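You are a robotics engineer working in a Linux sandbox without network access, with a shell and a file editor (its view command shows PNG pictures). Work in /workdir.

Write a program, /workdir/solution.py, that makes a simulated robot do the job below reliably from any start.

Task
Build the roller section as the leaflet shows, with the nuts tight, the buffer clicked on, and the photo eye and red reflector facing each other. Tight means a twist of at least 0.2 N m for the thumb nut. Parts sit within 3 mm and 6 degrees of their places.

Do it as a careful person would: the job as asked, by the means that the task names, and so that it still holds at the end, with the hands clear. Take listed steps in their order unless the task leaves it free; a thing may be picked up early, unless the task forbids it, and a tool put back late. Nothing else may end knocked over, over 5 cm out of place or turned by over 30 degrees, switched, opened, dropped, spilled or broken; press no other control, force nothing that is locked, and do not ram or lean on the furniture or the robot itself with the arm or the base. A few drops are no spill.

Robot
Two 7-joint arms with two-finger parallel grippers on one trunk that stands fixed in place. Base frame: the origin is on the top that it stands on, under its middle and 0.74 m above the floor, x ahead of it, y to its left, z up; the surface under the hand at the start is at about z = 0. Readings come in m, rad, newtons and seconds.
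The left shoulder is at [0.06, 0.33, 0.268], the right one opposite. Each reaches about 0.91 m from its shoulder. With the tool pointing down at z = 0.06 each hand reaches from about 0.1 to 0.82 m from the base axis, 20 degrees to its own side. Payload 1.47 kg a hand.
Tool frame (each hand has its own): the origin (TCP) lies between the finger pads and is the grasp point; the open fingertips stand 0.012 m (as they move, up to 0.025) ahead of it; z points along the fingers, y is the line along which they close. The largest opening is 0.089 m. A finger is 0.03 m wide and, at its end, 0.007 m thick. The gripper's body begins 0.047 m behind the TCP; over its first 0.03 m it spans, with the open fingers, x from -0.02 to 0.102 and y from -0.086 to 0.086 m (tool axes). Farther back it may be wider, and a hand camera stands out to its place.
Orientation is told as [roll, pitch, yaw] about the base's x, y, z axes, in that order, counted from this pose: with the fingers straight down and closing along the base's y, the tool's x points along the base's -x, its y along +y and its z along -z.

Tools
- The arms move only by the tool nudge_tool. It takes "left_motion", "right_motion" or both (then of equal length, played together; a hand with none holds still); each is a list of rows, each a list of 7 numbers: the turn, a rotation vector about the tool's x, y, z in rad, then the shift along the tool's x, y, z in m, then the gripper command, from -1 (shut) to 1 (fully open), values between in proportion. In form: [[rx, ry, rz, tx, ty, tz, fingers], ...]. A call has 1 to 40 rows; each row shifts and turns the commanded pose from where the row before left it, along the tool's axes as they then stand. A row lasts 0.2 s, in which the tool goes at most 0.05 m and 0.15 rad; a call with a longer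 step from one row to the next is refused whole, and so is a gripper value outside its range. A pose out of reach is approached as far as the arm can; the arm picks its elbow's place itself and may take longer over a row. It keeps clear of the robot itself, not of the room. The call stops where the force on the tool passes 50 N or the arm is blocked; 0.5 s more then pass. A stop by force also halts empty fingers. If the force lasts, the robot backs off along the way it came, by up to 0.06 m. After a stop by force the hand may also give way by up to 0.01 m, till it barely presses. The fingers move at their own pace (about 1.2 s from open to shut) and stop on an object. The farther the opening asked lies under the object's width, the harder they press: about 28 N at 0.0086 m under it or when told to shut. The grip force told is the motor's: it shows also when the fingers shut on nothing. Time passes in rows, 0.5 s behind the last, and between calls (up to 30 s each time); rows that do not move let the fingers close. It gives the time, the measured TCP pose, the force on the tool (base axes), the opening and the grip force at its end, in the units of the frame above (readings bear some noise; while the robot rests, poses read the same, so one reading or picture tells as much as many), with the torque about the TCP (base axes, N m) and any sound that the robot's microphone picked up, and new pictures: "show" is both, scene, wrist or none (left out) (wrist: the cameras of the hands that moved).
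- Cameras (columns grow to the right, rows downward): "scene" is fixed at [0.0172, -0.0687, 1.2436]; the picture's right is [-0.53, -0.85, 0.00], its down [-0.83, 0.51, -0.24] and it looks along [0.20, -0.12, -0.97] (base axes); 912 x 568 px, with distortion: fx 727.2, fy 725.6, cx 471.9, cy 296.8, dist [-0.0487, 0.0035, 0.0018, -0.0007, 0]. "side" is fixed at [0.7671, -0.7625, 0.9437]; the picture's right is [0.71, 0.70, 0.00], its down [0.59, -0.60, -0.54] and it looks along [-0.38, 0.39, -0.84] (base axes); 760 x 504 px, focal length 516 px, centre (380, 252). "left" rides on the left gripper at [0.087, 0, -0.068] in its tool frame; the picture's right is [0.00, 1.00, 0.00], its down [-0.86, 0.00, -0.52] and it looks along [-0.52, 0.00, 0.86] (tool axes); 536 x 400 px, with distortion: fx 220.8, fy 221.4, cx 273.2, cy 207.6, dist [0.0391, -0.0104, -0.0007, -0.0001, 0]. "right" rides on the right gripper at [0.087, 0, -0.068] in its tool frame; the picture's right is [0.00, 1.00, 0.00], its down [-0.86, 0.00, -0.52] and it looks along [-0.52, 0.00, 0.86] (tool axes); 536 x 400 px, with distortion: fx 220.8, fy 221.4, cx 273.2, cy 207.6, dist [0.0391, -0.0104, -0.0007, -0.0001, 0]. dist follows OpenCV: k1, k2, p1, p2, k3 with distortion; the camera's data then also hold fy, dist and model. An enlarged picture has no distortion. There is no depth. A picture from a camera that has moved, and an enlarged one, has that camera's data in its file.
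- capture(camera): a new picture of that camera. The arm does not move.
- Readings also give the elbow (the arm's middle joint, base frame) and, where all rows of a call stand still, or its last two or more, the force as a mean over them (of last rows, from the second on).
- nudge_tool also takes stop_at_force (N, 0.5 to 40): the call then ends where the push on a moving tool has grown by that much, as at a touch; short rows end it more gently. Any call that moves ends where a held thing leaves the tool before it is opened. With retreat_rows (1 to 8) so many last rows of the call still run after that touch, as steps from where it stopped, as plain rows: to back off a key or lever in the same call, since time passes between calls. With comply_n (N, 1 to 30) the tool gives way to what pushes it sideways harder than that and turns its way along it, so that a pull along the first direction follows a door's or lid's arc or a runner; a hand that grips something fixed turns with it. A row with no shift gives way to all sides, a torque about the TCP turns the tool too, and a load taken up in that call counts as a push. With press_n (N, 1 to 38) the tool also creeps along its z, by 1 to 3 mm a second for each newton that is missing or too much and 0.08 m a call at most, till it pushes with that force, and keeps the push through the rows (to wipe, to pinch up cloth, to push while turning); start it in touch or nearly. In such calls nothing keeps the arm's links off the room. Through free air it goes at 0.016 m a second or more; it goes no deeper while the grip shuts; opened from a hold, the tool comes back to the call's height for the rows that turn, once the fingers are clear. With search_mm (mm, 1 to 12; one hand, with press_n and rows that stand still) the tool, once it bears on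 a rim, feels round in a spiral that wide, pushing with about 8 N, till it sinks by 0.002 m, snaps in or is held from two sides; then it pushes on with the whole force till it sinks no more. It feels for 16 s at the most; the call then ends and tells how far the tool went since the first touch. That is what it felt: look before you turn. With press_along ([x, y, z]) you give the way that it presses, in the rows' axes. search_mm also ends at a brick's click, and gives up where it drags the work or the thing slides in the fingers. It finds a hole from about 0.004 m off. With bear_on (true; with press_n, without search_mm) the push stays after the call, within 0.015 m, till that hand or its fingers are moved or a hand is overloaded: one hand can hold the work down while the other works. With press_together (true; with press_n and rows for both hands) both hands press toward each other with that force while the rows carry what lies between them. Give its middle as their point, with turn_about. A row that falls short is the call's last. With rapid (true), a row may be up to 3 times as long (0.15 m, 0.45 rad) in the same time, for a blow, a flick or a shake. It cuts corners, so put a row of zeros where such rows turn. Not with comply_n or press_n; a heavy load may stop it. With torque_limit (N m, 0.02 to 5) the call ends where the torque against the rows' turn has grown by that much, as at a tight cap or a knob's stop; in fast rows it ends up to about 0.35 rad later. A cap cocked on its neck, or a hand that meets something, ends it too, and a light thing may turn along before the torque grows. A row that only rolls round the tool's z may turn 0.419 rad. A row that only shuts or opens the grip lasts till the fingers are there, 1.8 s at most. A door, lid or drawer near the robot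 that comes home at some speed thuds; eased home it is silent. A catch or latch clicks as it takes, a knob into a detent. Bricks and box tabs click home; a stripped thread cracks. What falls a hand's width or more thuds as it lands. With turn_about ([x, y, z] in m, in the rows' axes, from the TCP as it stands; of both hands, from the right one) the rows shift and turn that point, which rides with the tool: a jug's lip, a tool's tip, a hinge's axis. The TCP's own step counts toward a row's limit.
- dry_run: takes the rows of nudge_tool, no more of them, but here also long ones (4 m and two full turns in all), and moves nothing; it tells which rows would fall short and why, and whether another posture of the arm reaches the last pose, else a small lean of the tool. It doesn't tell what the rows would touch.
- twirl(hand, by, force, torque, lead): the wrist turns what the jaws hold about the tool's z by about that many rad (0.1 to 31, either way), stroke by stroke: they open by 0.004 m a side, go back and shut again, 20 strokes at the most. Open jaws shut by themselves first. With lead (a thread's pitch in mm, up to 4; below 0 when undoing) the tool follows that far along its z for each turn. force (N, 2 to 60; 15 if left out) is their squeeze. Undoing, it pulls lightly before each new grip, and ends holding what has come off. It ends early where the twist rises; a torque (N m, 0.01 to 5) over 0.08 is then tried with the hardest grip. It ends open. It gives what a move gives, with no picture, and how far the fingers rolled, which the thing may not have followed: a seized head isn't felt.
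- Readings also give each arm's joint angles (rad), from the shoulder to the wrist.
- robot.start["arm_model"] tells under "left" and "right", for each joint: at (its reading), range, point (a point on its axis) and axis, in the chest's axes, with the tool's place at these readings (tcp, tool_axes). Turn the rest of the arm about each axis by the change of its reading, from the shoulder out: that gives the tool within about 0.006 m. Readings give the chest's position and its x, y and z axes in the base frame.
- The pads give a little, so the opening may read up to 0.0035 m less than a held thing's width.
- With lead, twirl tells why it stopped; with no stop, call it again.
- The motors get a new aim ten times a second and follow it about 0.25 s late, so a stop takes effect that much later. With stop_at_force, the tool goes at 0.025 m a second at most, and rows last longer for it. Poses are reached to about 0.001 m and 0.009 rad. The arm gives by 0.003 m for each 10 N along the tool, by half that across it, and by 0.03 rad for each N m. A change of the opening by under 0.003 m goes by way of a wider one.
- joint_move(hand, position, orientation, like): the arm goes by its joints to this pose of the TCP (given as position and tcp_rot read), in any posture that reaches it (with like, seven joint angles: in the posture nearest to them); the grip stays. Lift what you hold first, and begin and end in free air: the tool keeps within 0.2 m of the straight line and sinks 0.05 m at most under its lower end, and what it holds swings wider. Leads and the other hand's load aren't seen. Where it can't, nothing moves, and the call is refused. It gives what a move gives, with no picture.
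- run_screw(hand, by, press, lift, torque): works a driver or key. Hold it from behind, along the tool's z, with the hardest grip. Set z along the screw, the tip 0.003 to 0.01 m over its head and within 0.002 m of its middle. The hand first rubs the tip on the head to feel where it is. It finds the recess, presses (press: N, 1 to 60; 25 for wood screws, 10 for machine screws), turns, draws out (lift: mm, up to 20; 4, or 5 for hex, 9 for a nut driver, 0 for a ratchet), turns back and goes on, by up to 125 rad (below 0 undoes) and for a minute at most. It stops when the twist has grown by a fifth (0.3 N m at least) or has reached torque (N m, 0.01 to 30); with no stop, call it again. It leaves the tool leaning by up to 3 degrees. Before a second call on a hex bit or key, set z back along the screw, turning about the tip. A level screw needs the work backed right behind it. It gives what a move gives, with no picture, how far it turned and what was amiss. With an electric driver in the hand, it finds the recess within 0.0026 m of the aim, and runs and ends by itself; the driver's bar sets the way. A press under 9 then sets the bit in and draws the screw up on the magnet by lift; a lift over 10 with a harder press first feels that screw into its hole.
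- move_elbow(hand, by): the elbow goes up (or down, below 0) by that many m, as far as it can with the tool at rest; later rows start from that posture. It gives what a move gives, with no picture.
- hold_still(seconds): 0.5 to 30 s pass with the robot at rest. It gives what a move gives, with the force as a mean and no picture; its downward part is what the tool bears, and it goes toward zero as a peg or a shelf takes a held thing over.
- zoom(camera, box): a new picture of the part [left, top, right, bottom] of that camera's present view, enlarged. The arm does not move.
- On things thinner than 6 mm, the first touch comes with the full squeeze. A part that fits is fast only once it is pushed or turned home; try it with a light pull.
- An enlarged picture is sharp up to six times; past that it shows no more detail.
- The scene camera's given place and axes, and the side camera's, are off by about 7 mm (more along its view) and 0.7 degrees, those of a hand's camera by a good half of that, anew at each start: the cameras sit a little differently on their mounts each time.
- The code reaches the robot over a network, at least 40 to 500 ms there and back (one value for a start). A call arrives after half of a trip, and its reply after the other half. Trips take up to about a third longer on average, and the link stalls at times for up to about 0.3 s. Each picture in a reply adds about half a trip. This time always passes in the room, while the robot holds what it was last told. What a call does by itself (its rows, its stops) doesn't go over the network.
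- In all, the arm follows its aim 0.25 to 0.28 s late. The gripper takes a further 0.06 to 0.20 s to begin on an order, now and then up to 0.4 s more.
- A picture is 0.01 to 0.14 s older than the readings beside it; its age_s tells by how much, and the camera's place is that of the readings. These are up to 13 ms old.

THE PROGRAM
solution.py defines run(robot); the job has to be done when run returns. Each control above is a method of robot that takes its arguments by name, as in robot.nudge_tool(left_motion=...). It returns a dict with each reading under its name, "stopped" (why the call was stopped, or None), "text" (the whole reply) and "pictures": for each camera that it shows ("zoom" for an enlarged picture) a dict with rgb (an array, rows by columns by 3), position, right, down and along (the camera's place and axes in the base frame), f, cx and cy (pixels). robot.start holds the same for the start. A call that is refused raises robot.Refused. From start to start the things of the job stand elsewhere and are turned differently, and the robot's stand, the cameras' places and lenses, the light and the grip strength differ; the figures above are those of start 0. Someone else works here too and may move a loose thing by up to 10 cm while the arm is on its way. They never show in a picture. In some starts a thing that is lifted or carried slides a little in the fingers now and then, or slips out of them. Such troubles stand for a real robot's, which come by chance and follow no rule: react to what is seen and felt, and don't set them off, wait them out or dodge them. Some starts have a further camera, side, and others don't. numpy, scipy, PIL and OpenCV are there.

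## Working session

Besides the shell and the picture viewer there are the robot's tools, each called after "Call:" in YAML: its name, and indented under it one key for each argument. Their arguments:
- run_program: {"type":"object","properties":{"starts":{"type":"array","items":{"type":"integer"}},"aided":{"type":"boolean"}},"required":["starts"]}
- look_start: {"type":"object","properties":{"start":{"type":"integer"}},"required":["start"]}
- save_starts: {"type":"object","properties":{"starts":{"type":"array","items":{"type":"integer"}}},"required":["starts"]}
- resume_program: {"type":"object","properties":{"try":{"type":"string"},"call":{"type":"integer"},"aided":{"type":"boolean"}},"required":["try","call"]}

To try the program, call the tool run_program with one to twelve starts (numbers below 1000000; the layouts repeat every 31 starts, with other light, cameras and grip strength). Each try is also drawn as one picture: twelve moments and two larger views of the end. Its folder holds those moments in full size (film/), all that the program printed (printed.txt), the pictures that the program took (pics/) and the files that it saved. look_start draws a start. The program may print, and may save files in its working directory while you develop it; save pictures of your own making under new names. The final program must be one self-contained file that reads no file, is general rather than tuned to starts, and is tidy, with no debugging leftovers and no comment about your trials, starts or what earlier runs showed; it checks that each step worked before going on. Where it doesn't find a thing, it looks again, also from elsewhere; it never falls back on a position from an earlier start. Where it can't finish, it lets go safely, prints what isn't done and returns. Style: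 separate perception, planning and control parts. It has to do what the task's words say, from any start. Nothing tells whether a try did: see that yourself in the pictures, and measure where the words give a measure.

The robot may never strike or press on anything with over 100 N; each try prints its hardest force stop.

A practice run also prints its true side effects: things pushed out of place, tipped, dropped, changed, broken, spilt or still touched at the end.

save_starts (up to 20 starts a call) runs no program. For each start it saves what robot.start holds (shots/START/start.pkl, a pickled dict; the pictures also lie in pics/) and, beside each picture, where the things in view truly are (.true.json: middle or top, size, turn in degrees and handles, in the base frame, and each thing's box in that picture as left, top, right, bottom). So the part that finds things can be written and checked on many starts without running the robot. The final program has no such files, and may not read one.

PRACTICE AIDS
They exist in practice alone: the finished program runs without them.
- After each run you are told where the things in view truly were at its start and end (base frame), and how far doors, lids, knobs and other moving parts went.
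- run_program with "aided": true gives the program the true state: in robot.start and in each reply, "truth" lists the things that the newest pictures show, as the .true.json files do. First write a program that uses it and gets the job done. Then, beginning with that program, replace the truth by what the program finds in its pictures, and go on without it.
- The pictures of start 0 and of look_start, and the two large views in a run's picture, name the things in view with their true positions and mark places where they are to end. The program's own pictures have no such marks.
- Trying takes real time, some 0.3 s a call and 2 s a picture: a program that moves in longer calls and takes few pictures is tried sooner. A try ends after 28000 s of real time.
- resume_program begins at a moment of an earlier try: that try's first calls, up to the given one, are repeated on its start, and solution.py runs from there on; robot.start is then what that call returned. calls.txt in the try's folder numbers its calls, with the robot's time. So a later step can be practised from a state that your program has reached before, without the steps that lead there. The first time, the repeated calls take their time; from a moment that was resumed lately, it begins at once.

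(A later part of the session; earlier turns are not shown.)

Call:
run_program:
  starts: [31,32,33,34,35,36,37,38]
  aided: true

```text
start 31: the program ran to its end; ended at 2395 s after 850 calls; force stops 0; side effects: none; picture: runs/021_start31/film.png
truly, at the start (base frame, m): conveyor bed plate middle [0.433, -0.232, 0.046], turned -91.0 degrees; slotted side rail middle [0.397, -0.451, 0.018], turned -4.0 degrees; guide bar middle [0.387, -0.69, 0.009], turned -174.0 degrees; slotted side rail middle [0.355, -0.507, 0.018], turned -1.0 degrees; guide bar middle [0.255, -0.559, 0.009], turned -5.0 degrees; steel roller middle [0.245, 0.1, 0.022], turned -90.0 degrees; steel roller middle [0.192, -0.03, 0.016], turned 11.0 degrees; steel roller middle [0.477, 0.1, 0.022], turned -90.0 degrees; red rubber roller middle [0.384, 0.1, 0.022], turned -90.0 degrees; steel roller middle [0.291, 0.1, 0.022], turned -90.0 degrees; red rubber roller middle [0.476, 0.288, 0.016], turned 127.0 degrees; end stop middle [0.339, 0.222, 0.031], turned -79.0 degrees; post sleeve middle [0.28, -0.175, 0.028], turned 162.0 degrees; post sleeve middle [0.221, -0.255, 0.028], turned -124.0 degrees; photo eye middle [0.091, -0.143, 0.011], turned -177.0 degrees; reflector middle [0.282, -0.24, 0.011], turned 117.0 degrees
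truly, at the end (base frame, m): conveyor bed plate middle [0.432, -0.232, 0.046], turned -91.0 degrees; slotted side rail middle [0.363, -0.214, 0.028], turned 89.0 degrees; guide bar middle [0.362, -0.215, 0.055], turned -91.0 degrees; slotted side rail middle [0.503, -0.216, 0.028], turned 89.0 degrees; guide bar middle [0.503, -0.216, 0.055], turned 89.0 degrees; steel roller middle [0.431, -0.192, 0.038], turned 179.0 degrees; steel roller middle [0.434, -0.145, 0.038], turned -1.0 degrees; steel roller middle [0.435, -0.1, 0.038], turned 179.0 degrees; red rubber roller middle [0.43, -0.238, 0.038], turned 179.0 degrees; steel roller middle [0.431, -0.284, 0.038], turned 179.0 degrees; red rubber roller middle [0.432, -0.329, 0.038], turned -1.0 degrees; end stop middle [0.429, -0.398, 0.041], turned -91.0 degrees; post sleeve middle [0.28, -0.175, 0.028], turned 162.0 degrees; post sleeve middle [0.32, -0.581, 0.01], turned -78.0 degrees; photo eye middle [0.091, -0.143, 0.011], turned -177.0 degrees; reflector middle [0.282, -0.24, 0.011], turned 117.0 degrees
[42] stock lacking: [] weak: []
[510] post sleeve 1: no way was found to bring the post sleeve to its place
[849] Giving up: post sleeve 1 could not be built in. Not done: post sleeve 1, post sleeve 2, photo eye, reflector
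[850] end; done 16 t 2395 cpu 779 MB 736

start 32: the program ran to its end; ended at 1812 s after 632 calls; force stops 0; side effects: none; picture: runs/021_start32/film.png
truly, at the start (base frame, m): conveyor bed plate middle [0.426, -0.009, 0.046], turned -93.0 degrees; slotted side rail middle [0.28, -0.251, 0.018], turned -1.0 degrees; guide bar middle [0.261, -0.426, 0.009], turned -2.0 degrees; slotted side rail middle [0.472, -0.32, 0.018], turned 170.0 degrees; guide bar middle [0.359, -0.385, 0.009], turned 0.0 degrees; steel roller middle [0.254, 0.311, 0.022], turned -95.0 degrees; steel roller middle [0.159, 0.466, 0.016], turned 85.0 degrees; steel roller middle [0.485, 0.292, 0.022], turned -95.0 degrees; red rubber roller middle [0.443, 0.434, 0.016], turned 173.0 degrees; steel roller middle [0.073, 0.156, 0.016], turned -90.0 degrees; red rubber roller middle [0.439, 0.296, 0.022], turned -95.0 degrees; end stop middle [0.253, 0.461, 0.031], turned -57.0 degrees; post sleeve middle [0.247, -0.211, 0.028], turned -105.0 degrees; post sleeve middle [0.26, -0.144, 0.028], turned 53.0 degrees; photo eye middle [0.206, -0.163, 0.011], turned 83.0 degrees; reflector middle [0.19, 0.081, 0.011], turned 63.0 degrees
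truly, at the end (base frame, m): conveyor bed plate middle [0.426, -0.009, 0.046], turned -93.0 degrees; slotted side rail middle [0.356, 0.011, 0.028], turned 87.0 degrees; guide bar middle [0.357, 0.012, 0.055], turned 87.0 degrees; slotted side rail middle [0.497, 0.005, 0.028], turned -93.0 degrees; guide bar middle [0.497, 0.005, 0.055], turned 87.0 degrees; steel roller middle [0.433, 0.123, 0.038], turned 177.0 degrees; steel roller middle [0.423, -0.06, 0.038], turned -3.0 degrees; steel roller middle [0.428, 0.077, 0.038], turned -3.0 degrees; red rubber roller middle [0.424, -0.015, 0.038], turned 177.0 degrees; steel roller middle [0.426, 0.032, 0.038], turned 177.0 degrees; red rubber roller middle [0.42, -0.107, 0.038], turned -3.0 degrees; end stop middle [0.417, -0.176, 0.041], turned -93.0 degrees; post sleeve middle [0.326, -0.033, 0.038], turned -3.0 degrees; post sleeve middle [0.523, -0.043, 0.038], turned -92.0 degrees; photo eye middle [0.333, -0.035, 0.077], turned -92.0 degrees; reflector middle [0.518, -0.042, 0.077], turned -92.0 degrees
[43] stock lacking: [] weak: []
[362] thumb nut 2: the fingers did not close on the thumb nut
[632] end; done 20 t 1812 cpu 204 MB 755

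start 33: the program ran to its end; ended at 1983 s after 656 calls; force stops 0; side effects: none; picture: runs/021_start33/film.png
truly, at the start (base frame, m): conveyor bed plate middle [0.424, 0.198, 0.046], turned -90.0 degrees; slotted side rail middle [0.383, -0.046, 0.018], turned 2.0 degrees; guide bar middle [0.42, -0.151, 0.009], turned 5.0 degrees; slotted side rail middle [0.296, -0.093, 0.018], turned -2.0 degrees; guide bar middle [0.344, -0.238, 0.009], turned 166.0 degrees; steel roller middle [0.141, 0.501, 0.016], turned -101.0 degrees; steel roller middle [0.338, 0.5, 0.022], turned -90.0 degrees; steel roller middle [0.571, 0.512, 0.016], turned -83.0 degrees; red rubber roller middle [0.384, 0.5, 0.022], turned -90.0 degrees; steel roller middle [0.291, 0.5, 0.022], turned -90.0 degrees; red rubber roller middle [0.345, 0.746, 0.016], turned 36.0 degrees; end stop middle [0.228, 0.644, 0.031], turned -104.0 degrees; post sleeve middle [0.061, 0.151, 0.028], turned -144.0 degrees; post sleeve middle [0.076, 0.192, 0.028], turned 95.0 degrees; photo eye middle [0.165, 0.388, 0.011], turned -155.0 degrees; reflector middle [0.21, 0.133, 0.011], turned 170.0 degrees
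truly, at the end (base frame, m): conveyor bed plate middle [0.424, 0.198, 0.046], turned -90.0 degrees; slotted side rail middle [0.495, 0.215, 0.028], turned 90.0 degrees; guide bar middle [0.494, 0.214, 0.055], turned -90.0 degrees; slotted side rail middle [0.354, 0.215, 0.028], turned 90.0 degrees; guide bar middle [0.355, 0.213, 0.055], turned 90.0 degrees; steel roller middle [0.423, 0.147, 0.038], turned 180.0 degrees; steel roller middle [0.424, 0.239, 0.038], turned 180.0 degrees; steel roller middle [0.423, 0.33, 0.038], turned 180.0 degrees; red rubber roller middle [0.424, 0.099, 0.038], turned 180.0 degrees; steel roller middle [0.424, 0.284, 0.038], turned 180.0 degrees; red rubber roller middle [0.423, 0.192, 0.038], turned 0.0 degrees; end stop middle [0.423, 0.031, 0.041], turned -90.0 degrees; post sleeve middle [0.522, 0.168, 0.038], turned -180.0 degrees; photo eye middle [0.333, 0.169, 0.077], turned -90.0 degrees; reflector middle [0.517, 0.168, 0.077], turned -90.0 degrees; thumb nut middle [0.494, 0.359, 0.072], turned 56.0 degrees
[41] stock lacking: [] weak: []
[656] end; done 20 t 1982 cpu 266 MB 758

start 34: the program ran to its end; ended at 2185 s after 770 calls; force stops 0; side effects: none; picture: runs/021_start34/film.png
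truly, at the start (base frame, m): conveyor bed plate middle [0.454, 0.081, 0.046], turned -90.0 degrees; slotted side rail middle [0.443, -0.158, 0.018], turned -2.0 degrees; guide bar middle [0.434, -0.25, 0.009], turned -4.0 degrees; slotted side rail middle [0.363, -0.202, 0.018], turned 1.0 degrees; guide bar middle [0.416, -0.32, 0.009], turned -176.0 degrees; steel roller middle [0.243, 0.155, 0.016], turned -89.0 degrees; steel roller middle [0.31, 0.617, 0.016], turned 39.0 degrees; steel roller middle [0.477, 0.4, 0.022], turned -90.0 degrees; red rubber roller middle [0.384, 0.4, 0.022], turned -90.0 degrees; steel roller middle [0.201, 0.485, 0.016], turned -4.0 degrees; red rubber roller middle [0.431, 0.4, 0.022], turned -90.0 degrees; end stop middle [0.26, 0.53, 0.031], turned -90.0 degrees; post sleeve middle [0.141, 0.018, 0.028], turned -15.0 degrees; post sleeve middle [0.29, 0.148, 0.028], turned -163.0 degrees; photo eye middle [0.121, -0.039, 0.011], turned 117.0 degrees; reflector middle [0.236, -0.041, 0.011], turned -48.0 degrees
truly, at the end (base frame, m): conveyor bed plate middle [0.454, 0.081, 0.046], turned -90.0 degrees; slotted side rail middle [0.524, 0.099, 0.028], turned 91.0 degrees; guide bar middle [0.383, 0.098, 0.055], turned 91.0 degrees; slotted side rail middle [0.383, 0.098, 0.028], turned -89.0 degrees; guide bar middle [0.524, 0.099, 0.055], turned -90.0 degrees; steel roller middle [0.453, 0.122, 0.038], turned -179.0 degrees; steel roller middle [0.45, 0.213, 0.038], turned 1.0 degrees; steel roller middle [0.454, 0.168, 0.038], turned -179.0 degrees; red rubber roller middle [0.452, 0.076, 0.038], turned -180.0 degrees; steel roller middle [0.452, 0.03, 0.038], turned -180.0 degrees; red rubber roller middle [0.453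, -0.016, 0.038], turned -180.0 degrees; end stop middle [0.454, -0.086, 0.041], turned -90.0 degrees; post sleeve middle [0.356, 0.052, 0.038], turned 1.0 degrees; post sleeve middle [0.551, 0.053, 0.038], turned -90.0 degrees; photo eye middle [0.363, 0.051, 0.077], turned -90.0 degrees; reflector middle [0.548, 0.053, 0.077], turned -89.0 degrees
[41] stock lacking: [] weak: []
[268] guide bar 2: the fingers met something above the guide bar
[770] end; done 20 t 2185 cpu 339 MB 778

start 35: the program ran to its end; ended at 2317 s after 784 calls; force stops 0; side effects: none; picture: runs/021_start35/film.png
truly, at the start (base frame, m): conveyor bed plate middle [0.447, 0.024, 0.046], turned -89.0 degrees; slotted side rail middle [0.394, -0.222, 0.018], turned 3.0 degrees; guide bar middle [0.378, -0.342, 0.009], turned 1.0 degrees; slotted side rail middle [0.387, -0.3, 0.018], turned -2.0 degrees; guide bar middle [0.367, -0.44, 0.009], turned 12.0 degrees; steel roller middle [0.245, 0.3, 0.022], turned -90.0 degrees; steel roller middle [0.338, 0.3, 0.022], turned -90.0 degrees; steel roller middle [0.295, 0.534, 0.016], turned 150.0 degrees; red rubber roller middle [0.384, 0.3, 0.022], turned -90.0 degrees; steel roller middle [0.291, 0.3, 0.022], turned -90.0 degrees; red rubber roller middle [0.491, 0.472, 0.016], turned 76.0 degrees; end stop middle [0.311, 0.43, 0.031], turned -70.0 degrees; post sleeve middle [0.241, 0.165, 0.028], turned 81.0 degrees; post sleeve middle [0.258, 0.022, 0.028], turned 49.0 degrees; photo eye middle [0.268, -0.129, 0.011], turned 16.0 degrees; reflector middle [0.175, 0.05, 0.011], turned -104.0 degrees
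truly, at the end (base frame, m): conveyor bed plate middle [0.445, 0.024, 0.046], turned -89.0 degrees; slotted side rail middle [0.515, 0.042, 0.028], turned 91.0 degrees; guide bar middle [0.514, 0.042, 0.055], turned 91.0 degrees; slotted side rail middle [0.376, 0.039, 0.028], turned 91.0 degrees; guide bar middle [0.375, 0.038, 0.055], turned 91.0 degrees; steel roller middle [0.447, -0.028, 0.038], turned -179.0 degrees; steel roller middle [0.444, 0.11, 0.038], turned 1.0 degrees; steel roller middle [0.442, 0.156, 0.038], turned -179.0 degrees; red rubber roller middle [0.447, -0.075, 0.038], turned 1.0 degrees; steel roller middle [0.444, 0.064, 0.038], turned 1.0 degrees; red rubber roller middle [0.444, 0.017, 0.038], turned 1.0 degrees; end stop middle [0.448, -0.143, 0.041], turned -89.0 degrees; post sleeve middle [0.347, -0.007, 0.038], turned 1.0 degrees; post sleeve middle [0.545, -0.004, 0.038], turned -89.0 degrees; photo eye middle [0.355, -0.007, 0.077], turned -89.0 degrees; reflector middle [0.54, -0.005, 0.077], turned -89.0 degrees
[41] stock lacking: [] weak: []
[664] buffer: the buffer does not go into its place
[784] end; done 20 t 2317 cpu 201 MB 763

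start 36: the program ran to its end; ended at 2054 s after 670 calls; force stops 0; side effects: none; picture: runs/021_start36/film.png
truly, at the start (base frame, m): conveyor bed plate middle [0.421, -0.048, 0.046], turned -84.0 degrees; slotted side rail middle [0.388, -0.289, 0.018], turned 3.0 degrees; guide bar middle [0.365, -0.399, 0.009], turned -1.0 degrees; slotted side rail middle [0.358, -0.348, 0.018], turned -3.0 degrees; guide bar middle [0.548, -0.479, 0.009], turned -8.0 degrees; steel roller middle [0.202, 0.272, 0.022], turned -88.0 degrees; steel roller middle [0.295, 0.274, 0.022], turned -88.0 degrees; steel roller middle [0.644, 0.364, 0.016], turned -9.0 degrees; red rubber roller middle [0.308, 0.481, 0.016], turned -178.0 degrees; steel roller middle [0.249, 0.273, 0.022], turned -88.0 degrees; red rubber roller middle [0.388, 0.277, 0.022], turned -88.0 degrees; end stop middle [0.247, 0.414, 0.031], turned -86.0 degrees; post sleeve middle [0.247, -0.035, 0.028], turned 22.0 degrees; post sleeve middle [0.133, -0.121, 0.028], turned -32.0 degrees; photo eye middle [0.096, 0.033, 0.011], turned -25.0 degrees; reflector middle [0.091, 0.222, 0.011], turned -165.0 degrees
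truly, at the end (base frame, m): conveyor bed plate middle [0.42, -0.048, 0.046], turned -85.0 degrees; slotted side rail middle [0.349, -0.038, 0.028], turned 95.0 degrees; guide bar middle [0.35, -0.039, 0.055], turned 95.0 degrees; slotted side rail middle [0.489, -0.025, 0.028], turned 95.0 degrees; guide bar middle [0.489, -0.025, 0.055], turned 96.0 degrees; steel roller middle [0.425, -0.1, 0.038], turned 5.0 degrees; steel roller middle [0.413, 0.037, 0.038], turned 5.0 degrees; steel roller middle [0.407, 0.082, 0.038], turned 5.0 degrees; red rubber roller middle [0.43, -0.146, 0.038], turned -175.0 degrees; steel roller middle [0.415, -0.009, 0.038], turned -175.0 degrees; red rubber roller middle [0.421, -0.054, 0.038], turned 5.0 degrees; end stop middle [0.436, -0.214, 0.041], turned -85.0 degrees; post sleeve middle [0.521, -0.069, 0.038], turned -84.0 degrees; post sleeve middle [0.326, -0.086, 0.038], turned 6.0 degrees; photo eye middle [0.332, -0.086, 0.077], turned -84.0 degrees; reflector middle [0.517, -0.068, 0.077], turned -85.0 degrees
[41] stock lacking: [] weak: []
[77] side rail 2: the side rail has slipped out of the fingers
[250] red roller in slot 6: the red roller has slipped out of the fingers
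[297] guide bar 1: the guide bar has slipped out of the fingers
[670] end; done 20 t 2054 cpu 291 MB 769

start 37: the program ran to its end; ended at 2259 s after 741 calls; force stops 0; side effects: none; picture: runs/021_start37/film.png
truly, at the start (base frame, m): conveyor bed plate middle [0.45, 0.113, 0.046], turned -89.0 degrees; slotted side rail middle [0.431, -0.372, 0.018], turned -8.0 degrees; guide bar middle [0.461, -0.252, 0.009], turned 2.0 degrees; slotted side rail middle [0.174, -0.186, 0.018], turned -7.0 degrees; guide bar middle [0.296, -0.306, 0.009], turned 1.0 degrees; steel roller middle [0.238, 0.27, 0.016], turned -171.0 degrees; steel roller middle [0.341, 0.406, 0.022], turned -96.0 degrees; steel roller middle [0.423, 0.589, 0.016], turned -34.0 degrees; red rubber roller middle [0.387, 0.401, 0.022], turned -96.0 degrees; steel roller middle [0.295, 0.41, 0.022], turned -96.0 degrees; red rubber roller middle [0.434, 0.396, 0.022], turned -96.0 degrees; end stop middle [0.13, 0.484, 0.031], turned -55.0 degrees; post sleeve middle [0.25, 0.07, 0.028], turned -180.0 degrees; post sleeve middle [0.513, -0.128, 0.028], turned -49.0 degrees; photo eye middle [0.075, 0.177, 0.011], turned 110.0 degrees; reflector middle [0.196, 0.155, 0.011], turned -64.0 degrees
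truly, at the end (base frame, m): conveyor bed plate middle [0.449, 0.114, 0.046], turned -89.0 degrees; slotted side rail middle [0.519, 0.132, 0.028], turned 91.0 degrees; guide bar middle [0.519, 0.131, 0.055], turned 91.0 degrees; slotted side rail middle [0.379, 0.128, 0.028], turned 91.0 degrees; guide bar middle [0.379, 0.129, 0.055], turned 91.0 degrees; steel roller middle [0.451, 0.062, 0.038], turned -179.0 degrees; steel roller middle [0.447, 0.199, 0.038], turned -179.0 degrees; steel roller middle [0.445, 0.245, 0.038], turned 1.0 degrees; red rubber roller middle [0.448, 0.107, 0.038], turned -179.0 degrees; steel roller middle [0.45, 0.154, 0.038], turned -179.0 degrees; red rubber roller middle [0.452, 0.014, 0.038], turned -179.0 degrees; end stop middle [0.452, -0.053, 0.041], turned -89.0 degrees; post sleeve middle [0.548, 0.086, 0.038], turned -89.0 degrees; post sleeve middle [0.351, 0.082, 0.038], turned 1.0 degrees; photo eye middle [0.359, 0.083, 0.077], turned -89.0 degrees; reflector middle [0.544, 0.087, 0.077], turned -89.0 degrees
[41] stock lacking: [] weak: []
[159] steel roller in slot 2: the steel roller does not look as expected from close by
[560] end stop: the end stop has slipped out of the fingers
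[692] photo eye: the photo eye has slipped out of the fingers
[741] end; done 20 t 2259 cpu 346 MB 766

start 38: the program ran to its end; ended at 2419 s after 794 calls; force stops 0; side effects: none; picture: runs/021_start38/film.png
truly, at the start (base frame, m): conveyor bed plate middle [0.425, 0.121, 0.046], turned -88.0 degrees; slotted side rail middle [0.338, -0.132, 0.018], turned 2.0 degrees; guide bar middle [0.36, -0.241, 0.009], turned 0.0 degrees; slotted side rail middle [0.344, -0.197, 0.018], turned -4.0 degrees; guide bar middle [0.292, -0.392, 0.009], turned 28.0 degrees; steel roller middle [0.258, 0.405, 0.022], turned -89.0 degrees; steel roller middle [0.351, 0.407, 0.022], turned -89.0 degrees; steel roller middle [0.345, 0.622, 0.016], turned -45.0 degrees; red rubber roller middle [0.271, 0.226, 0.016], turned -89.0 degrees; steel roller middle [0.305, 0.406, 0.022], turned -89.0 degrees; red rubber roller middle [0.566, 0.548, 0.016], turned 176.0 degrees; end stop middle [0.211, 0.561, 0.031], turned -109.0 degrees; post sleeve middle [0.202, 0.294, 0.028], turned 36.0 degrees; post sleeve middle [0.068, -0.054, 0.028], turned 55.0 degrees; photo eye middle [0.087, 0.039, 0.011], turned 179.0 degrees; reflector middle [0.217, 0.204, 0.011], turned -95.0 degrees
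truly, at the end (base frame, m): conveyor bed plate middle [0.424, 0.12, 0.046], turned -89.0 degrees; slotted side rail middle [0.353, 0.136, 0.028], turned -89.0 degrees; guide bar middle [0.494, 0.139, 0.055], turned 92.0 degrees; slotted side rail middle [0.494, 0.14, 0.028], turned 91.0 degrees; guide bar middle [0.354, 0.136, 0.055], turned 91.0 degrees; steel roller middle [0.428, 0.069, 0.038], turned 2.0 degrees; steel roller middle [0.424, 0.207, 0.038], turned -179.0 degrees; steel roller middle [0.422, 0.253, 0.038], turned -179.0 degrees; red rubber roller middle [0.427, 0.023, 0.038], turned -179.0 degrees; steel roller middle [0.424, 0.161, 0.038], turned -179.0 degrees; red rubber roller middle [0.423, 0.114, 0.038], turned -179.0 degrees; end stop middle [0.429, -0.045, 0.041], turned -89.0 degrees; post sleeve middle [0.327, 0.089, 0.038], turned 91.0 degrees; post sleeve middle [0.523, 0.093, 0.038], turned -178.0 degrees; photo eye middle [0.333, 0.089, 0.077], turned -89.0 degrees; reflector middle [0.519, 0.094, 0.077], turned -88.0 degrees
[41] stock lacking: [] weak: []
[71] side rail 2: the side rail has slipped out of the fingers
[229] steel roller in slot 5: the steel roller has slipped out of the fingers
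[794] end; done 20 t 2419 cpu 346 MB 763
```

```bash
cd /workdir; awk -F'[][ ]' '$2>=495' runs/021_start31/notes.txt | cut -c1-190 | head -90
```

```text
[496 t=1584 cpu=158]  picked buffer right final cost 1.9 lean 0 at [0.144 0.168 0.01 ] width 24.8
[498 t=1588 cpu=158]   in hand buffer 0.64 0.5 -0.9 2.2
[499 t=1588 cpu=161]   plate 0.65 [-0.1  0.2]
[504 t=1599 cpu=161]   eased [-7.6  1.8 26.7] 0.02 -> [ 5.5 -2.9  5.3] [-0.11  0.08  0.05]
[505 t=1600 cpu=161]   eased [ 5.5 -2.9  3.3] 0.05 -> [ 1.8 -1.9  5.5] [-0.04  0.11  0.  ]
[506 t=1602 cpu=161]   eased [ 1.8 -1.9  3.5] 0.0 -> [3.3 0.1 1.7] [ 0.01  0.01 -0.03]
[507 t=1603 cpu=161]   eased [3.3 0.1 0. ] -0.03 -> [ 1.3 -0.4 -0.8] [-0.03 -0.03  0.01]
[507 t=1603 cpu=161]   seat buffer -0.1 -0.1 aside 0.3 [ 0.  -0.1] snap
[510 t=1606 cpu=162]   verify 0.93 [-0.2  0.4  1.5] 0.2
[510 t=1606 cpu=162] buffer: done
[510 t=1606 cpu=490] post sleeve 1: no way was found to bring the post sleeve to its place
[516 t=1648 cpu=494]   plate 0.61 [ 0.5 -1. ]
[521 t=1682 cpu=517]   found post sleeve [(0.79, False, [221.0, -255.0, 28.0], [-0.0, -0.0, 1.0]), (0.93, False, [281.0, -175.0, 28.0], [-0.0, 0.0, 1.0])]
[529 t=1703 cpu=532]   found post sleeve [(0.84, True, [224.0, -254.0, 33.0], [0.13, -0.06, 0.99]), (0.91, True, [224.0, -253.0, 30.0], [0.13, -0.04, 0.99])]
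[535 t=1749 cpu=659]   near post sleeve 0.65 [np.float64(1.0)] [0.5 1.3]
[539 t=1757 cpu=659]  picked post sleeve right detour cost 11.1 lean 28 at [ 0.224 -0.252  0.03 ] width 19.9
[556 t=1802 cpu=675]   found post sleeve [(0.64, False, [481.0, -584.0, 10.0], [-0.0, 1.0, 0.0]), (0.7, False, [481.0, -584.0, 10.0], [0.0, 1.0, 0.0])]
[561 t=1822 cpu=682]   near post sleeve 0.81 [np.float64(1.0)] [0.3 0.4]
[566 t=1830 cpu=682]  picked post sleeve right detour cost 7.0 lean 0 at [ 0.48  -0.584  0.01 ] width 19.8
[576 t=1850 cpu=687]   near post sleeve 0.76 [np.float64(1.0)] [0.2 0.4]
[581 t=1859 cpu=687]  picked post sleeve right detour cost 7.0 lean 0 at [ 0.32  -0.579  0.01 ] width 20.0
[591 t=1879 cpu=691]   near post sleeve 0.75 [np.float64(1.0)] [0.4 0.4]
[598 t=1890 cpu=691]  picked post sleeve right detour cost 7.0 lean 0 at [ 0.32  -0.579  0.01 ] width 20.3
[608 t=1910 cpu=696]   near post sleeve 0.77 [np.float64(1.0)] [0.2 0.3]
[613 t=1919 cpu=696]  picked post sleeve right detour cost 7.0 lean 0 at [ 0.321 -0.58   0.01 ] width 20.0
[623 t=1939 cpu=701]   near post sleeve 0.77 [np.float64(1.0)] [0.4 0.1]
[627 t=1947 cpu=701]  picked post sleeve right detour cost 7.0 lean 0 at [ 0.321 -0.581  0.01 ] width 19.9
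[637 t=1966 cpu=706]   near post sleeve 0.77 [np.float64(1.0)] [-0.3  0. ]
[641 t=1974 cpu=706]  picked post sleeve right detour cost 7.0 lean 0 at [ 0.321 -0.581  0.01 ] width 20.0
[651 t=1994 cpu=710]   near post sleeve 0.77 [np.float64(1.0)] [0.3 0.3]
[655 t=2002 cpu=710]  picked post sleeve right detour cost 7.0 lean 0 at [ 0.32 -0.58  0.01] width 20.0
[665 t=2021 cpu=715]   near post sleeve 0.79 [np.float64(1.0)] [-0.4  0.6]
[669 t=2029 cpu=715]  picked post sleeve right detour cost 7.0 lean 0 at [ 0.319 -0.579  0.01 ] width 20.0
[681 t=2055 cpu=720]   near post sleeve 0.79 [np.float64(1.0)] [0.3 0.1]
[685 t=2063 cpu=720]  picked post sleeve right detour cost 7.0 lean 0 at [ 0.32 -0.58  0.01] width 19.7
[695 t=2083 cpu=725]   near post sleeve 0.78 [np.float64(1.0)] [0.2 0.1]
[699 t=2090 cpu=725]  picked post sleeve right detour cost 7.0 lean 0 at [ 0.32  -0.579  0.01 ] width 20.1
[709 t=2110 cpu=729]   near post sleeve 0.77 [np.float64(1.0)] [0.5 0.1]
[714 t=2119 cpu=729]  picked post sleeve right detour cost 7.0 lean 0 at [ 0.32  -0.578  0.01 ] width 20.0
[724 t=2139 cpu=734]   near post sleeve 0.77 [np.float64(1.0)] [0.5 0.3]
[728 t=2147 cpu=734]  picked post sleeve right detour cost 7.0 lean 0 at [ 0.321 -0.579  0.01 ] width 19.6
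[738 t=2166 cpu=738]   near post sleeve 0.75 [np.float64(1.0)] [0.3 0. ]
[743 t=2175 cpu=738]  picked post sleeve right detour cost 7.0 lean 0 at [ 0.32 -0.58  0.01] width 19.9
[753 t=2196 cpu=745]   near post sleeve 0.78 [np.float64(1.0)] [0.3 0. ]
[758 t=2206 cpu=745]  picked post sleeve right detour cost 7.0 lean 0 at [ 0.32  -0.579  0.01 ] width 20.2
[768 t=2227 cpu=751]   near post sleeve 0.77 [np.float64(1.0)] [0.6 0.1]
[773 t=2236 cpu=751]  picked post sleeve right detour cost 7.0 lean 0 at [ 0.323 -0.58   0.01 ] width 20.1
[783 t=2258 cpu=757]   near post sleeve 0.79 [np.float64(1.0)] [0.4 0.1]
[787 t=2265 cpu=757]  picked post sleeve right detour cost 7.0 lean 0 at [ 0.322 -0.578  0.01 ] width 20.2
[797 t=2287 cpu=764]   near post sleeve 0.8 [np.float64(1.0)] [0.7 0.4]
[801 t=2295 cpu=764]  picked post sleeve right detour cost 7.0 lean 0 at [ 0.323 -0.578  0.01 ] width 20.1
[811 t=2315 cpu=769]   near post sleeve 0.77 [np.float64(1.0)] [-0.5 -0.2]
[815 t=2323 cpu=769]  picked post sleeve right detour cost 7.0 lean 0 at [ 0.32  -0.582  0.01 ] width 20.2
[825 t=2342 cpu=773]   near post sleeve 0.76 [np.float64(1.0)] [ 0.3 -0.2]
[829 t=2350 cpu=773]  picked post sleeve right detour cost 7.0 lean 0 at [ 0.319 -0.579  0.01 ] width 20.0
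[839 t=2370 cpu=778]   near post sleeve 0.76 [np.float64(1.0)] [-0.7 -0.1]
[844 t=2379 cpu=779]  picked post sleeve right detour cost 7.0 lean 0 at [ 0.318 -0.579  0.01 ] width 20.1
[849 t=2392 cpu=779] Giving up: post sleeve 1 could not be built in. Not done: post sleeve 1, post sleeve 2, photo eye, reflector
[850 t=2395 cpu=779] end; done 16 t 2395 cpu 779 MB 736
```

```bash
cd /workdir; grep -h "eased" runs/021_*/notes.txt | cut -c1-150 | head -40; sed -i 's/019_/021_/' /tmp/t3.py; ./py /tmp/t3.py | grep -v "^(" | cut -c1-200; tail -2 /tmp/watch.txt
```

```text
[60 t=154 cpu=36]   eased [0.5 2.6 0. ] -0.03 -> [-0.5  0.  -0.1] [-0.01 -0.04  0.07]
[504 t=1599 cpu=161]   eased [-7.6  1.8 26.7] 0.02 -> [ 5.5 -2.9  5.3] [-0.11  0.08  0.05]
[505 t=1600 cpu=161]   eased [ 5.5 -2.9  3.3] 0.05 -> [ 1.8 -1.9  5.5] [-0.04  0.11  0.  ]
[506 t=1602 cpu=161]   eased [ 1.8 -1.9  3.5] 0.0 -> [3.3 0.1 1.7] [ 0.01  0.01 -0.03]
[507 t=1603 cpu=161]   eased [3.3 0.1 0. ] -0.03 -> [ 1.3 -0.4 -0.8] [-0.03 -0.03  0.01]
[63 t=166 cpu=37]   eased [-0.4 -0.9  2.3] -0.05 -> [ 0.4 -0.3 -1.9] [0.   0.03 0.09]
[80 t=216 cpu=40]   eased [2.5 5.6 0.4] -0.76 -> [ 2.1 -0.3  5.2] [ 0.33 -0.09 -0.24]
[81 t=217 cpu=40]   eased [ 2.1 -0.3  3.2] -0.24 -> [ 1.2 -1.1  4.4] [ 0.18 -0.06 -0.07]
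[82 t=218 cpu=40]   eased [ 1.2 -1.1  2.4] -0.07 -> [-0.1  0.3  8.7] [-0.39 -0.09 -0.21]
[83 t=220 cpu=40]   eased [-0.1  0.3  6.7] -0.21 -> [ 3.8  7.3 -4.2] [-0.01 -0.1  -0.17]
[84 t=221 cpu=40]   eased [3.8 7.3 0. ] -0.17 -> [-0.1 -0.1 -2.1] [-0.01 -0.03  0.02]
[497 t=1634 cpu=156]   eased [-7.1  9.  25.1] -0.06 -> [ 1.6 -1.6 10.6] [0.01 0.22 0.04]
[498 t=1635 cpu=156]   eased [ 1.6 -1.6  8.6] 0.04 -> [ 1.  -0.6  5.9] [-0.07  0.1   0.02]
[499 t=1636 cpu=156]   eased [ 1.  -0.6  3.9] 0.02 -> [ 1.4 -1.7  4.4] [-0.07  0.1   0.03]
[500 t=1638 cpu=156]   eased [ 1.4 -1.7  2.4] 0.03 -> [ 0.2 -0.9  2.8] [-0.03  0.    0.03]
[502 t=1656 cpu=156]   eased [ 3.5 -0.2  4.9] 0.0 -> [ 1.7 -0.1  4.2] [ 0.02 -0.24 -0.04]
[503 t=1657 cpu=156]   eased [ 1.7 -0.1  2.2] -0.04 -> [-0.1  1.1  5.1] [ 0.05 -0.2   0.01]
[504 t=1659 cpu=156]   eased [-0.1  1.1  3.1] 0.01 -> [ 1.7 -0.5  4.5] [ 0.01 -0.15 -0.01]
[505 t=1660 cpu=156]   eased [ 1.7 -0.5  2.5] -0.01 -> [ 0.  -0.6 -1. ] [ 0.    0.   -0.01]
[515 t=1673 cpu=157]   eased [-7.4 11.  26.2] -0.01 -> [ 1.8 -1.   9.5] [-0.09  0.17  0.04]
[516 t=1674 cpu=157]   eased [ 1.8 -1.   7.5] 0.04 -> [ 1.8 -1.5  5.6] [-0.07  0.12  0.04]
[517 t=1676 cpu=157]   eased [ 1.8 -1.5  3.6] 0.04 -> [-0.7 -1.2  5.3] [-0.03  0.06  0.01]
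[518 t=1677 cpu=157]   eased [-0.7 -1.2  3.3] 0.01 -> [ 1.5 -0.1  2.7] [-0.04  0.02  0.04]
[520 t=1696 cpu=157]   eased [4.2 0.4 4.7] -0.02 -> [2.1 0.8 4.8] [ 0.04 -0.24 -0.01]
[521 t=1697 cpu=157]   eased [2.1 0.8 2.8] -0.01 -> [ 1.8 -1.2  2.9] [ 0.   -0.15 -0.01]
[529 t=1707 cpu=157]   eased [-6.9  9.5 25.4] 0.05 -> [ 1.9 -1.9  8.4] [-0.05  0.07 -0.04]
[530 t=1709 cpu=157]   eased [ 1.9 -1.9  6.4] -0.04 -> [ 1.8 -1.3  6.1] [-0.08  0.03 -0.03]
[531 t=1710 cpu=157]   eased [ 1.8 -1.3  4.1] -0.03 -> [-1.2  0.5  4.8] [ 0.   -0.09  0.06]
[532 t=1711 cpu=157]   eased [-1.2  0.5  2.8] 0.06 -> [ 0.5 -1.6  2.9] [-0.02 -0.08 -0.05]
[534 t=1730 cpu=157]   eased [1.7 2.5 3.9] 0.1 -> [2.1 2.7 3.9] [ 0.06 -0.03  0.03]
[535 t=1731 cpu=157]   eased [2.1 2.7 1.9] 0.03 -> [0.8 1.  5.3] [ 0.05 -0.06  0.04]
[536 t=1732 cpu=157]   eased [0.8 1.  3.3] 0.04 -> [-0.3  0.3  1. ] [ 0.01 -0.03  0.01]
[539 t=1737 cpu=157]   eased [-8.   9.3 23.1] 0.32 -> [-0.3 -0.1  9.5] [ 0.08 -0.18 -0.01]
[540 t=1738 cpu=157]   eased [-0.3 -0.1  7.5] -0.01 -> [ 1.5 -0.9  5.8] [ 0.03 -0.19 -0.04]
[541 t=1739 cpu=157]   eased [ 1.5 -0.9  3.8] -0.04 -> [0.1 0.1 4.6] [ 0.05 -0.2  -0.03]
[542 t=1741 cpu=157]   eased [0.1 0.1 2.6] -0.03 -> [ 2.  -0.6  1.7] [ 0.01 -0.13 -0.04]
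[544 t=1759 cpu=157]   eased [-1.6 -1.   5.4] -0.07 -> [-1.8 -1.7  4. ] [-0.07 -0.16  0.1 ]
[545 t=1760 cpu=157]   eased [-1.8 -1.7  2. ] 0.1 -> [ 0.4 -3.1  3.7] [-0.07 -0.18  0.14]
[546 t=1762 cpu=157]   eased [ 0.4 -3.1  1.7] 0.14 -> [-1.6 -1.3  2.8] [ 0.   -0.06  0.01]
[553 t=1771 cpu=158]   eased [-10.1  12.4  24.9] 0.0 -> [ 3.4 -2.2  9.8] [-0.13  0.15  0.  ]
move>move 28 mean [-0.01 -0.05 -0.16] sd [1.14 1.26 1.26] max lateral 3.3
slow>still 259 mean [-0.07  0.15 -0.26] sd [1.36 1.42 1.51] max lateral 5.1
move>still 8 mean [-0.77  0.13  0.26] sd [1.48 1.29 2.2 ] max lateral 3.5
search>still 26 mean [ 0.08 -0.31  0.03] sd [1.05 1.35 0.84] max lateral 4.5
touch>still 101 mean [-0.27  0.13  0.23] sd [1.1  1.12 1.14] max lateral 3.6
still>move 9 mean [ 0.2   0.08 -0.12] sd [0.67 1.48 0.97] max lateral 2.2
still>still 1 mean [2.4 1.6 0.6] sd [0. 0. 0.] max lateral 2.9
move>touch 2 mean [-0.9  -2.2   0.05] sd [1.5  1.2  0.15] max lateral 4.2
search>move 1 mean [ 0.4  2.2 -3.1] sd [0. 0. 0.] max lateral 2.2
move>search 1 mean [ 0.1 -0.1  0.7] sd [0. 0. 0.] max lateral 0.1
09:41:02 avail 3693 load 0.00
09:41:12 avail 3693 load 0.00
```

```bash
cd /workdir; sed -n '/^def rests/,/^def plain_grasps/p' src/40_plan.py; ./tr 021_start31 508 545 | cut -c1-200
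```

```text
def rests(kind, pose, closing):
    """The attitudes in which a part that is held along this direction can be laid down, each with the turn about that
    direction that it takes."""
    level = unit(closing * (1, 1, 0))
    squared = swinging(closing, level) @ pose_of(rotation=pose[:3, :3])
    axis = squared[:3, np.abs(closing @ pose[:3, :3]).argmin()]
    for tip in wrapped(np.arctan2(np.cross(axis, UP) @ level, axis @ UP), np.pi / 2) + np.array([0, -np.pi / 2, np.pi / 2]):
        rest = turn(*level * tip) @ squared
        if abs(tip) < 1.6 and np.ptp(extent(kind, rest, UP)) < 0.1:
            yield rest, tip


def quarter_turns(kind, pose):
    """How often a part that lies flat must be laid on another face before it stands upright."""
    return 0 if upright(kind, pose) else 1 if plainest(kind, pose)[2, 2] > -0.5 else 2


@dataclass(eq=False)
class Grasp:
    """A way to hold a part: hold is the tool's pose in the part's axes, planned the same before any slipping, rest the
    attitude in which the part can then be laid down, and sag how far it has slid toward the fingertips."""
    kind: Kind
    hold: np.ndarray
    width: float
    cost: float
    rest: np.ndarray
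    sag: float = 0.0

    def __post_init__(self):
        self.planned = self.hold


def grasp_on(kind, pose, closing, rest, lean=0.0, offset=0.0, rise=0.0):
    """The grasp with the fingers closing along this direction and leaning about it, or None if the pads would miss.

    The fingers are drawn back where they would touch the ground, now or when the part is laid down."""
    down = unit(closing[2] * closing - UP)
    axes = pose_of(rotation=np.column_stack([np.cross(closing, down), closing, down])) @ turn(y=lean)
    across, forward = axes[:3, 0], axes[:3, 2]
    near, far = extent(kind, pose, closing)
    depth = kind.depth if lean == 0 and upright(kind, pose) else max(kind.depth, 7 * MM)
    tips = pose[:3, 3] + closing * ((near + far) / 2 - pose[:3, 3] @ closing) + depth * forward + offset * across
    for up in (-down, pose[:3, :3] @ rest[2, :3]):
        lowest = tips @ up - 0.015 * abs(across @ up)
        tips = tips + up * max(0.0, extent(kind, pose, up)[0] + 2 * MM - lowest)
    tool = shift(*(tips - rise * down - tip_reach(far - near) * forward)) @ axes
    points = moved(inverse(tool) @ pose, np.vstack([kind.shape.edge_points, kind.shape.face_points]))
    touched = points[(np.abs(points[:, 0]) < 0.012) & (np.abs(points[:, 1]) > (far - near) / 2 - 0.3 * MM)]
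    if tip_reach(far - near) - touched[:, 2].min(initial=np.inf) < 4.5 * MM:
        return None
    return Grasp(kind, inverse(pose) @ tool, far - near, 50 * abs(offset) + 400 * rise, rest)


LEANS = np.radians([0, -15, 15, -28, 30, -35, 45, 55, 62])
QUARTER_TURN_COST = 6.0
FACE_TO_FACE = {NUT: 5 * MM, STOP: 8 * MM}


def plain_grasps(thing, rise=0.0):
508 nudge r 2r d[0.0 0.0 0.0] g40  -> t1604 [430.4 -398.0 88.3] [-0.002 0.002 3.128] F[0.3 -0.4 0.4] T[0.00 0.04 -0.05] o39.8
509 nudge r 6r d[-0.7 0.2 -81.7] g40  -> t1606 [426.8 -400.5 170.4] [-0.002 0.002 3.128] F[0.0 -0.2 -0.3] T[0.00 0.00 -0.02] o39.8
510 zoom r 
    # verify 0.93 [-0.2  0.4  1.5] 0.2
    # buffer: done
    # post sleeve 1: no way was found to bring the post sleeve to its place
511 nudge r 20r d[104.1 -237.6 -189.4] g40  -> t1641 [282.8 -172.4 358.4] [0.001 -0.003 -0.930] F[-0.1 -0.8 0.2] T[0.00 0.00 -0.02] o39.8
512 zoom r 
513 nudge r 14r d[-2.0 -1.7 -1.6] g40  -> t1644 [283.2 -174.1 360.9] [0.000 -0.005 -2.526] F[0.5 0.7 -1.1] T[-0.01 0.00 -0.02] o39.8
514 zoom r 
515 nudge r 14r d[-2.2 0.6 0.9] g40  -> t1648 [279.6 -175.1 360.0] [0.000 0.000 2.155] F[-0.4 0.5 0.7] T[-0.02 -0.01 -0.01] o39.8
516 zoom r 
    # plate 0.61 [ 0.5 -1. ]
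517 nudge r 25r d[617.0 405.1 0.0] g40  -> t1672 [101.9 -829.5 358.5] [0.000 0.002 1.656] F[0.2 -0.1 1.2] T[-0.01 -0.01 0.00] o39.8
518 nudge l 38r d[897.4 1010.6 174.9] g42  -> t1680 [281.4 -216.5 187.3] [-0.003 0.000 0.560] F[1.3 0.4 -0.2] T[0.01 -0.03 -0.04] o42.1
519 zoom l 
520 nudge l 12r d[55.5 35.4 17.3] g42  -> t1681 [280.8 -217.5 187.4] [-0.003 0.002 0.579] F[0.0 0.3 -0.1] T[0.04 -0.02 0.02] o42.1
521 nudge l 22r d[14.0 47.9 17.5] g42  -> t1682 [281.1 -217.4 187.2] [-0.003 0.002 0.579] F[0.0 -0.4 0.2] T[-0.01 -0.05 0.02] o42.1
    # found post sleeve [(0.79, False, [221.0, -255.0, 28.0], [-0.0, -0.0, 1.0]), (0.93, False, [281.0, -175.0, 28.0], [-0.0, 0.0, 1.0])]
522 nudge l 8r d[66.0 17.5 -172.8] g42  -> t1690 [281.2 -217.4 187.2] [-0.003 0.002 0.579] F[0.4 -0.3 0.2] T[0.00 0.00 0.00] o42.1
523 nudge l 12r d[36.0 52.0 -172.8] g42  -> t1691 [281.1 -217.4 187.2] [-0.003 0.002 0.579] F[0.3 -0.5 -0.1] T[-0.01 -0.03 0.01] o42.1
524 nudge l 24r d[-8.6 44.9 -172.8] g42  -> t1692 [281.1 -217.4 187.2] [-0.003 0.002 0.579] F[0.1 -0.1 0.1] T[0.00 -0.01 0.03] o42.1
525 zoom l 
526 nudge l 4r d[1.2 -0.1 -2.0] g42  -> t1701 [281.1 -217.4 187.2] [-0.003 0.002 0.579] F[-0.5 0.1 -0.1] T[0.01 -0.02 -0.03] o42.1
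527 zoom l 
528 nudge l 12r d[52.0 34.5 17.3] g42  -> t1702 [281.1 -217.4 187.2] [-0.003 0.002 0.579] F[0.0 -0.1 -0.1] T[-0.01 0.01 -0.02] o42.1
529 nudge l 22r d[13.4 46.0 17.3] g42  -> t1703 [281.1 -217.4 187.2] [-0.003 0.002 0.579] F[-0.3 0.6 -0.3] T[0.02 0.00 -0.01] o42.1
    # found post sleeve [(0.84, True, [224.0, -254.0, 33.0], [0.13, -0.06, 0.99]), (0.91, True, [224.0, -253.0, 30.0], [0.13, -0.04, 0.99])]
530 nudge l 38r d[-991.5 -915.3 -174.1] g42  -> t1741 [99.3 827.8 363.6] [0.003 0.002 -1.653] F[-0.3 1.2 0.1] T[0.00 0.03 -0.01] o42.1
531 dry_r r 21r d[-198.7 -436.4 436.0] g40  every row is in reach
532 nudge r 25r d[-135.8 -802.1 175.2] g44  -> t1747 [254.1 -196.8 173.2] [0.044 -0.483 -2.191] F[0.3 0.6 0.6] T[-0.01 -0.01 -0.02] o43.2
533 zoom r 
534 nudge r 4r d[-11.9 3.3 77.3] g44  -> t1749 [235.3 -238.2 110.1] [0.051 -0.492 -2.194] F[0.9 -0.4 0.8] T[0.01 -0.01 -0.04] o43.2
535 zoom r 
    # near post sleeve 0.65 [np.float64(1.0)] [0.5 1.3]
536 nudge r 4r d[11.8 -3.8 24.7] g44 stop_at_force=6 -> t1751 [231.5 -237.1 82.4] [0.044 -0.488 -2.162] F[-0.2 0.2 0.4] T[0.00 -0.03 -0.01] o43.2
537 nudge r 5r d[14.9 -0.1 28.1] g44 stop_at_force=6 -> t1753 [232.6 -237.2 51.3] [0.044 -0.488 -2.162] F[0.0 0.2 0.0] T[-0.01 0.01 -0.02] o43.2
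538 nudge r 2r d[0.0 0.0 0.0] g0  -> t1754 [232.6 -237.2 51.4] [0.045 -0.488 -2.162] F[0.8 -0.1 0.2] T[-0.04 0.03 0.01] o19.9
539 nudge r 7r d[-15.2 3.4 -126.2] g0  -> t1757 [257.1 -199.6 170.7] [0.052 -0.485 -2.164] F[-0.1 0.2 1.2] T[0.01 -0.06 0.02] o19.9
    # picked post sleeve right detour cost 11.1 lean 28 at [ 0.224 -0.252  0.03 ] width 19.9
540 nudge r 20r d[104.5 328.9 112.3] g0  -> t1762 [409.1 -510.1 168.3] [0.001 0.954 2.354] F[-0.1 -0.5 0.2] T[0.02 0.00 0.01] o19.9
541 nudge r 13r d[-18.0 -0.8 112.4] g0 stop_at_force=10 -> t1768 [467.7 -565.2 88.3] [0.001 0.954 2.354] F[0.4 0.5 0.5] T[0.03 -0.04 0.01] o19.9
542 nudge r 8r d[-53.0 1.8 38.7] g0 stop_at_force=4 -> t1771 [464.8 -567.5 36.6] [0.000 0.956 2.354] F[0.3 1.0 1.3] T[-0.01 -0.04 0.00] o19.9 STOP stopped in row 7 (right hand): the force on the tool 
543 nudge r 2r d[0.0 0.0 0.0] g36  -> t1772 [464.8 -567.5 36.5] [0.001 0.956 2.354] F[0.8 0.1 0.2] T[0.02 0.03 0.02] o35.2
544 nudge r 8r d[62.8 -1.7 -142.5] g36  -> t1774 [409.7 -507.6 172.7] [0.002 0.957 2.363] F[-0.2 -0.3 0.9] T[0.02 0.00 0.02] o35.2
545 nudge r 16r d[139.7 -83.5 -109.6] g36  -> t1778 [478.4 -580.9 358.6] [-0.002 -0.002 1.005] F[0.2 0.5 -0.6] T[-0.03 0.00 0.01] o35.2
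```

View /workdir/runs/021_start31/film.png

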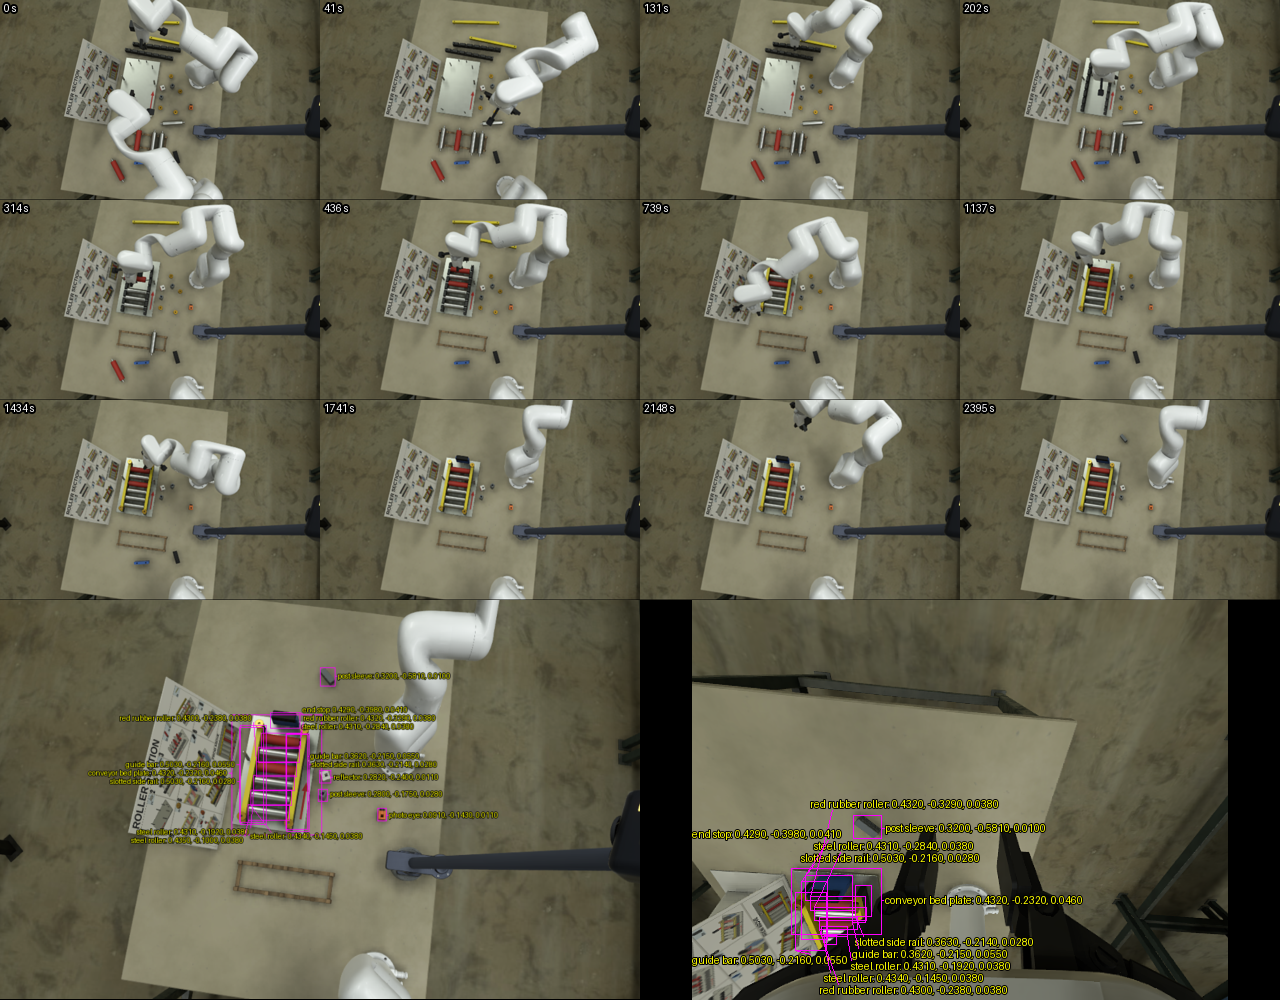

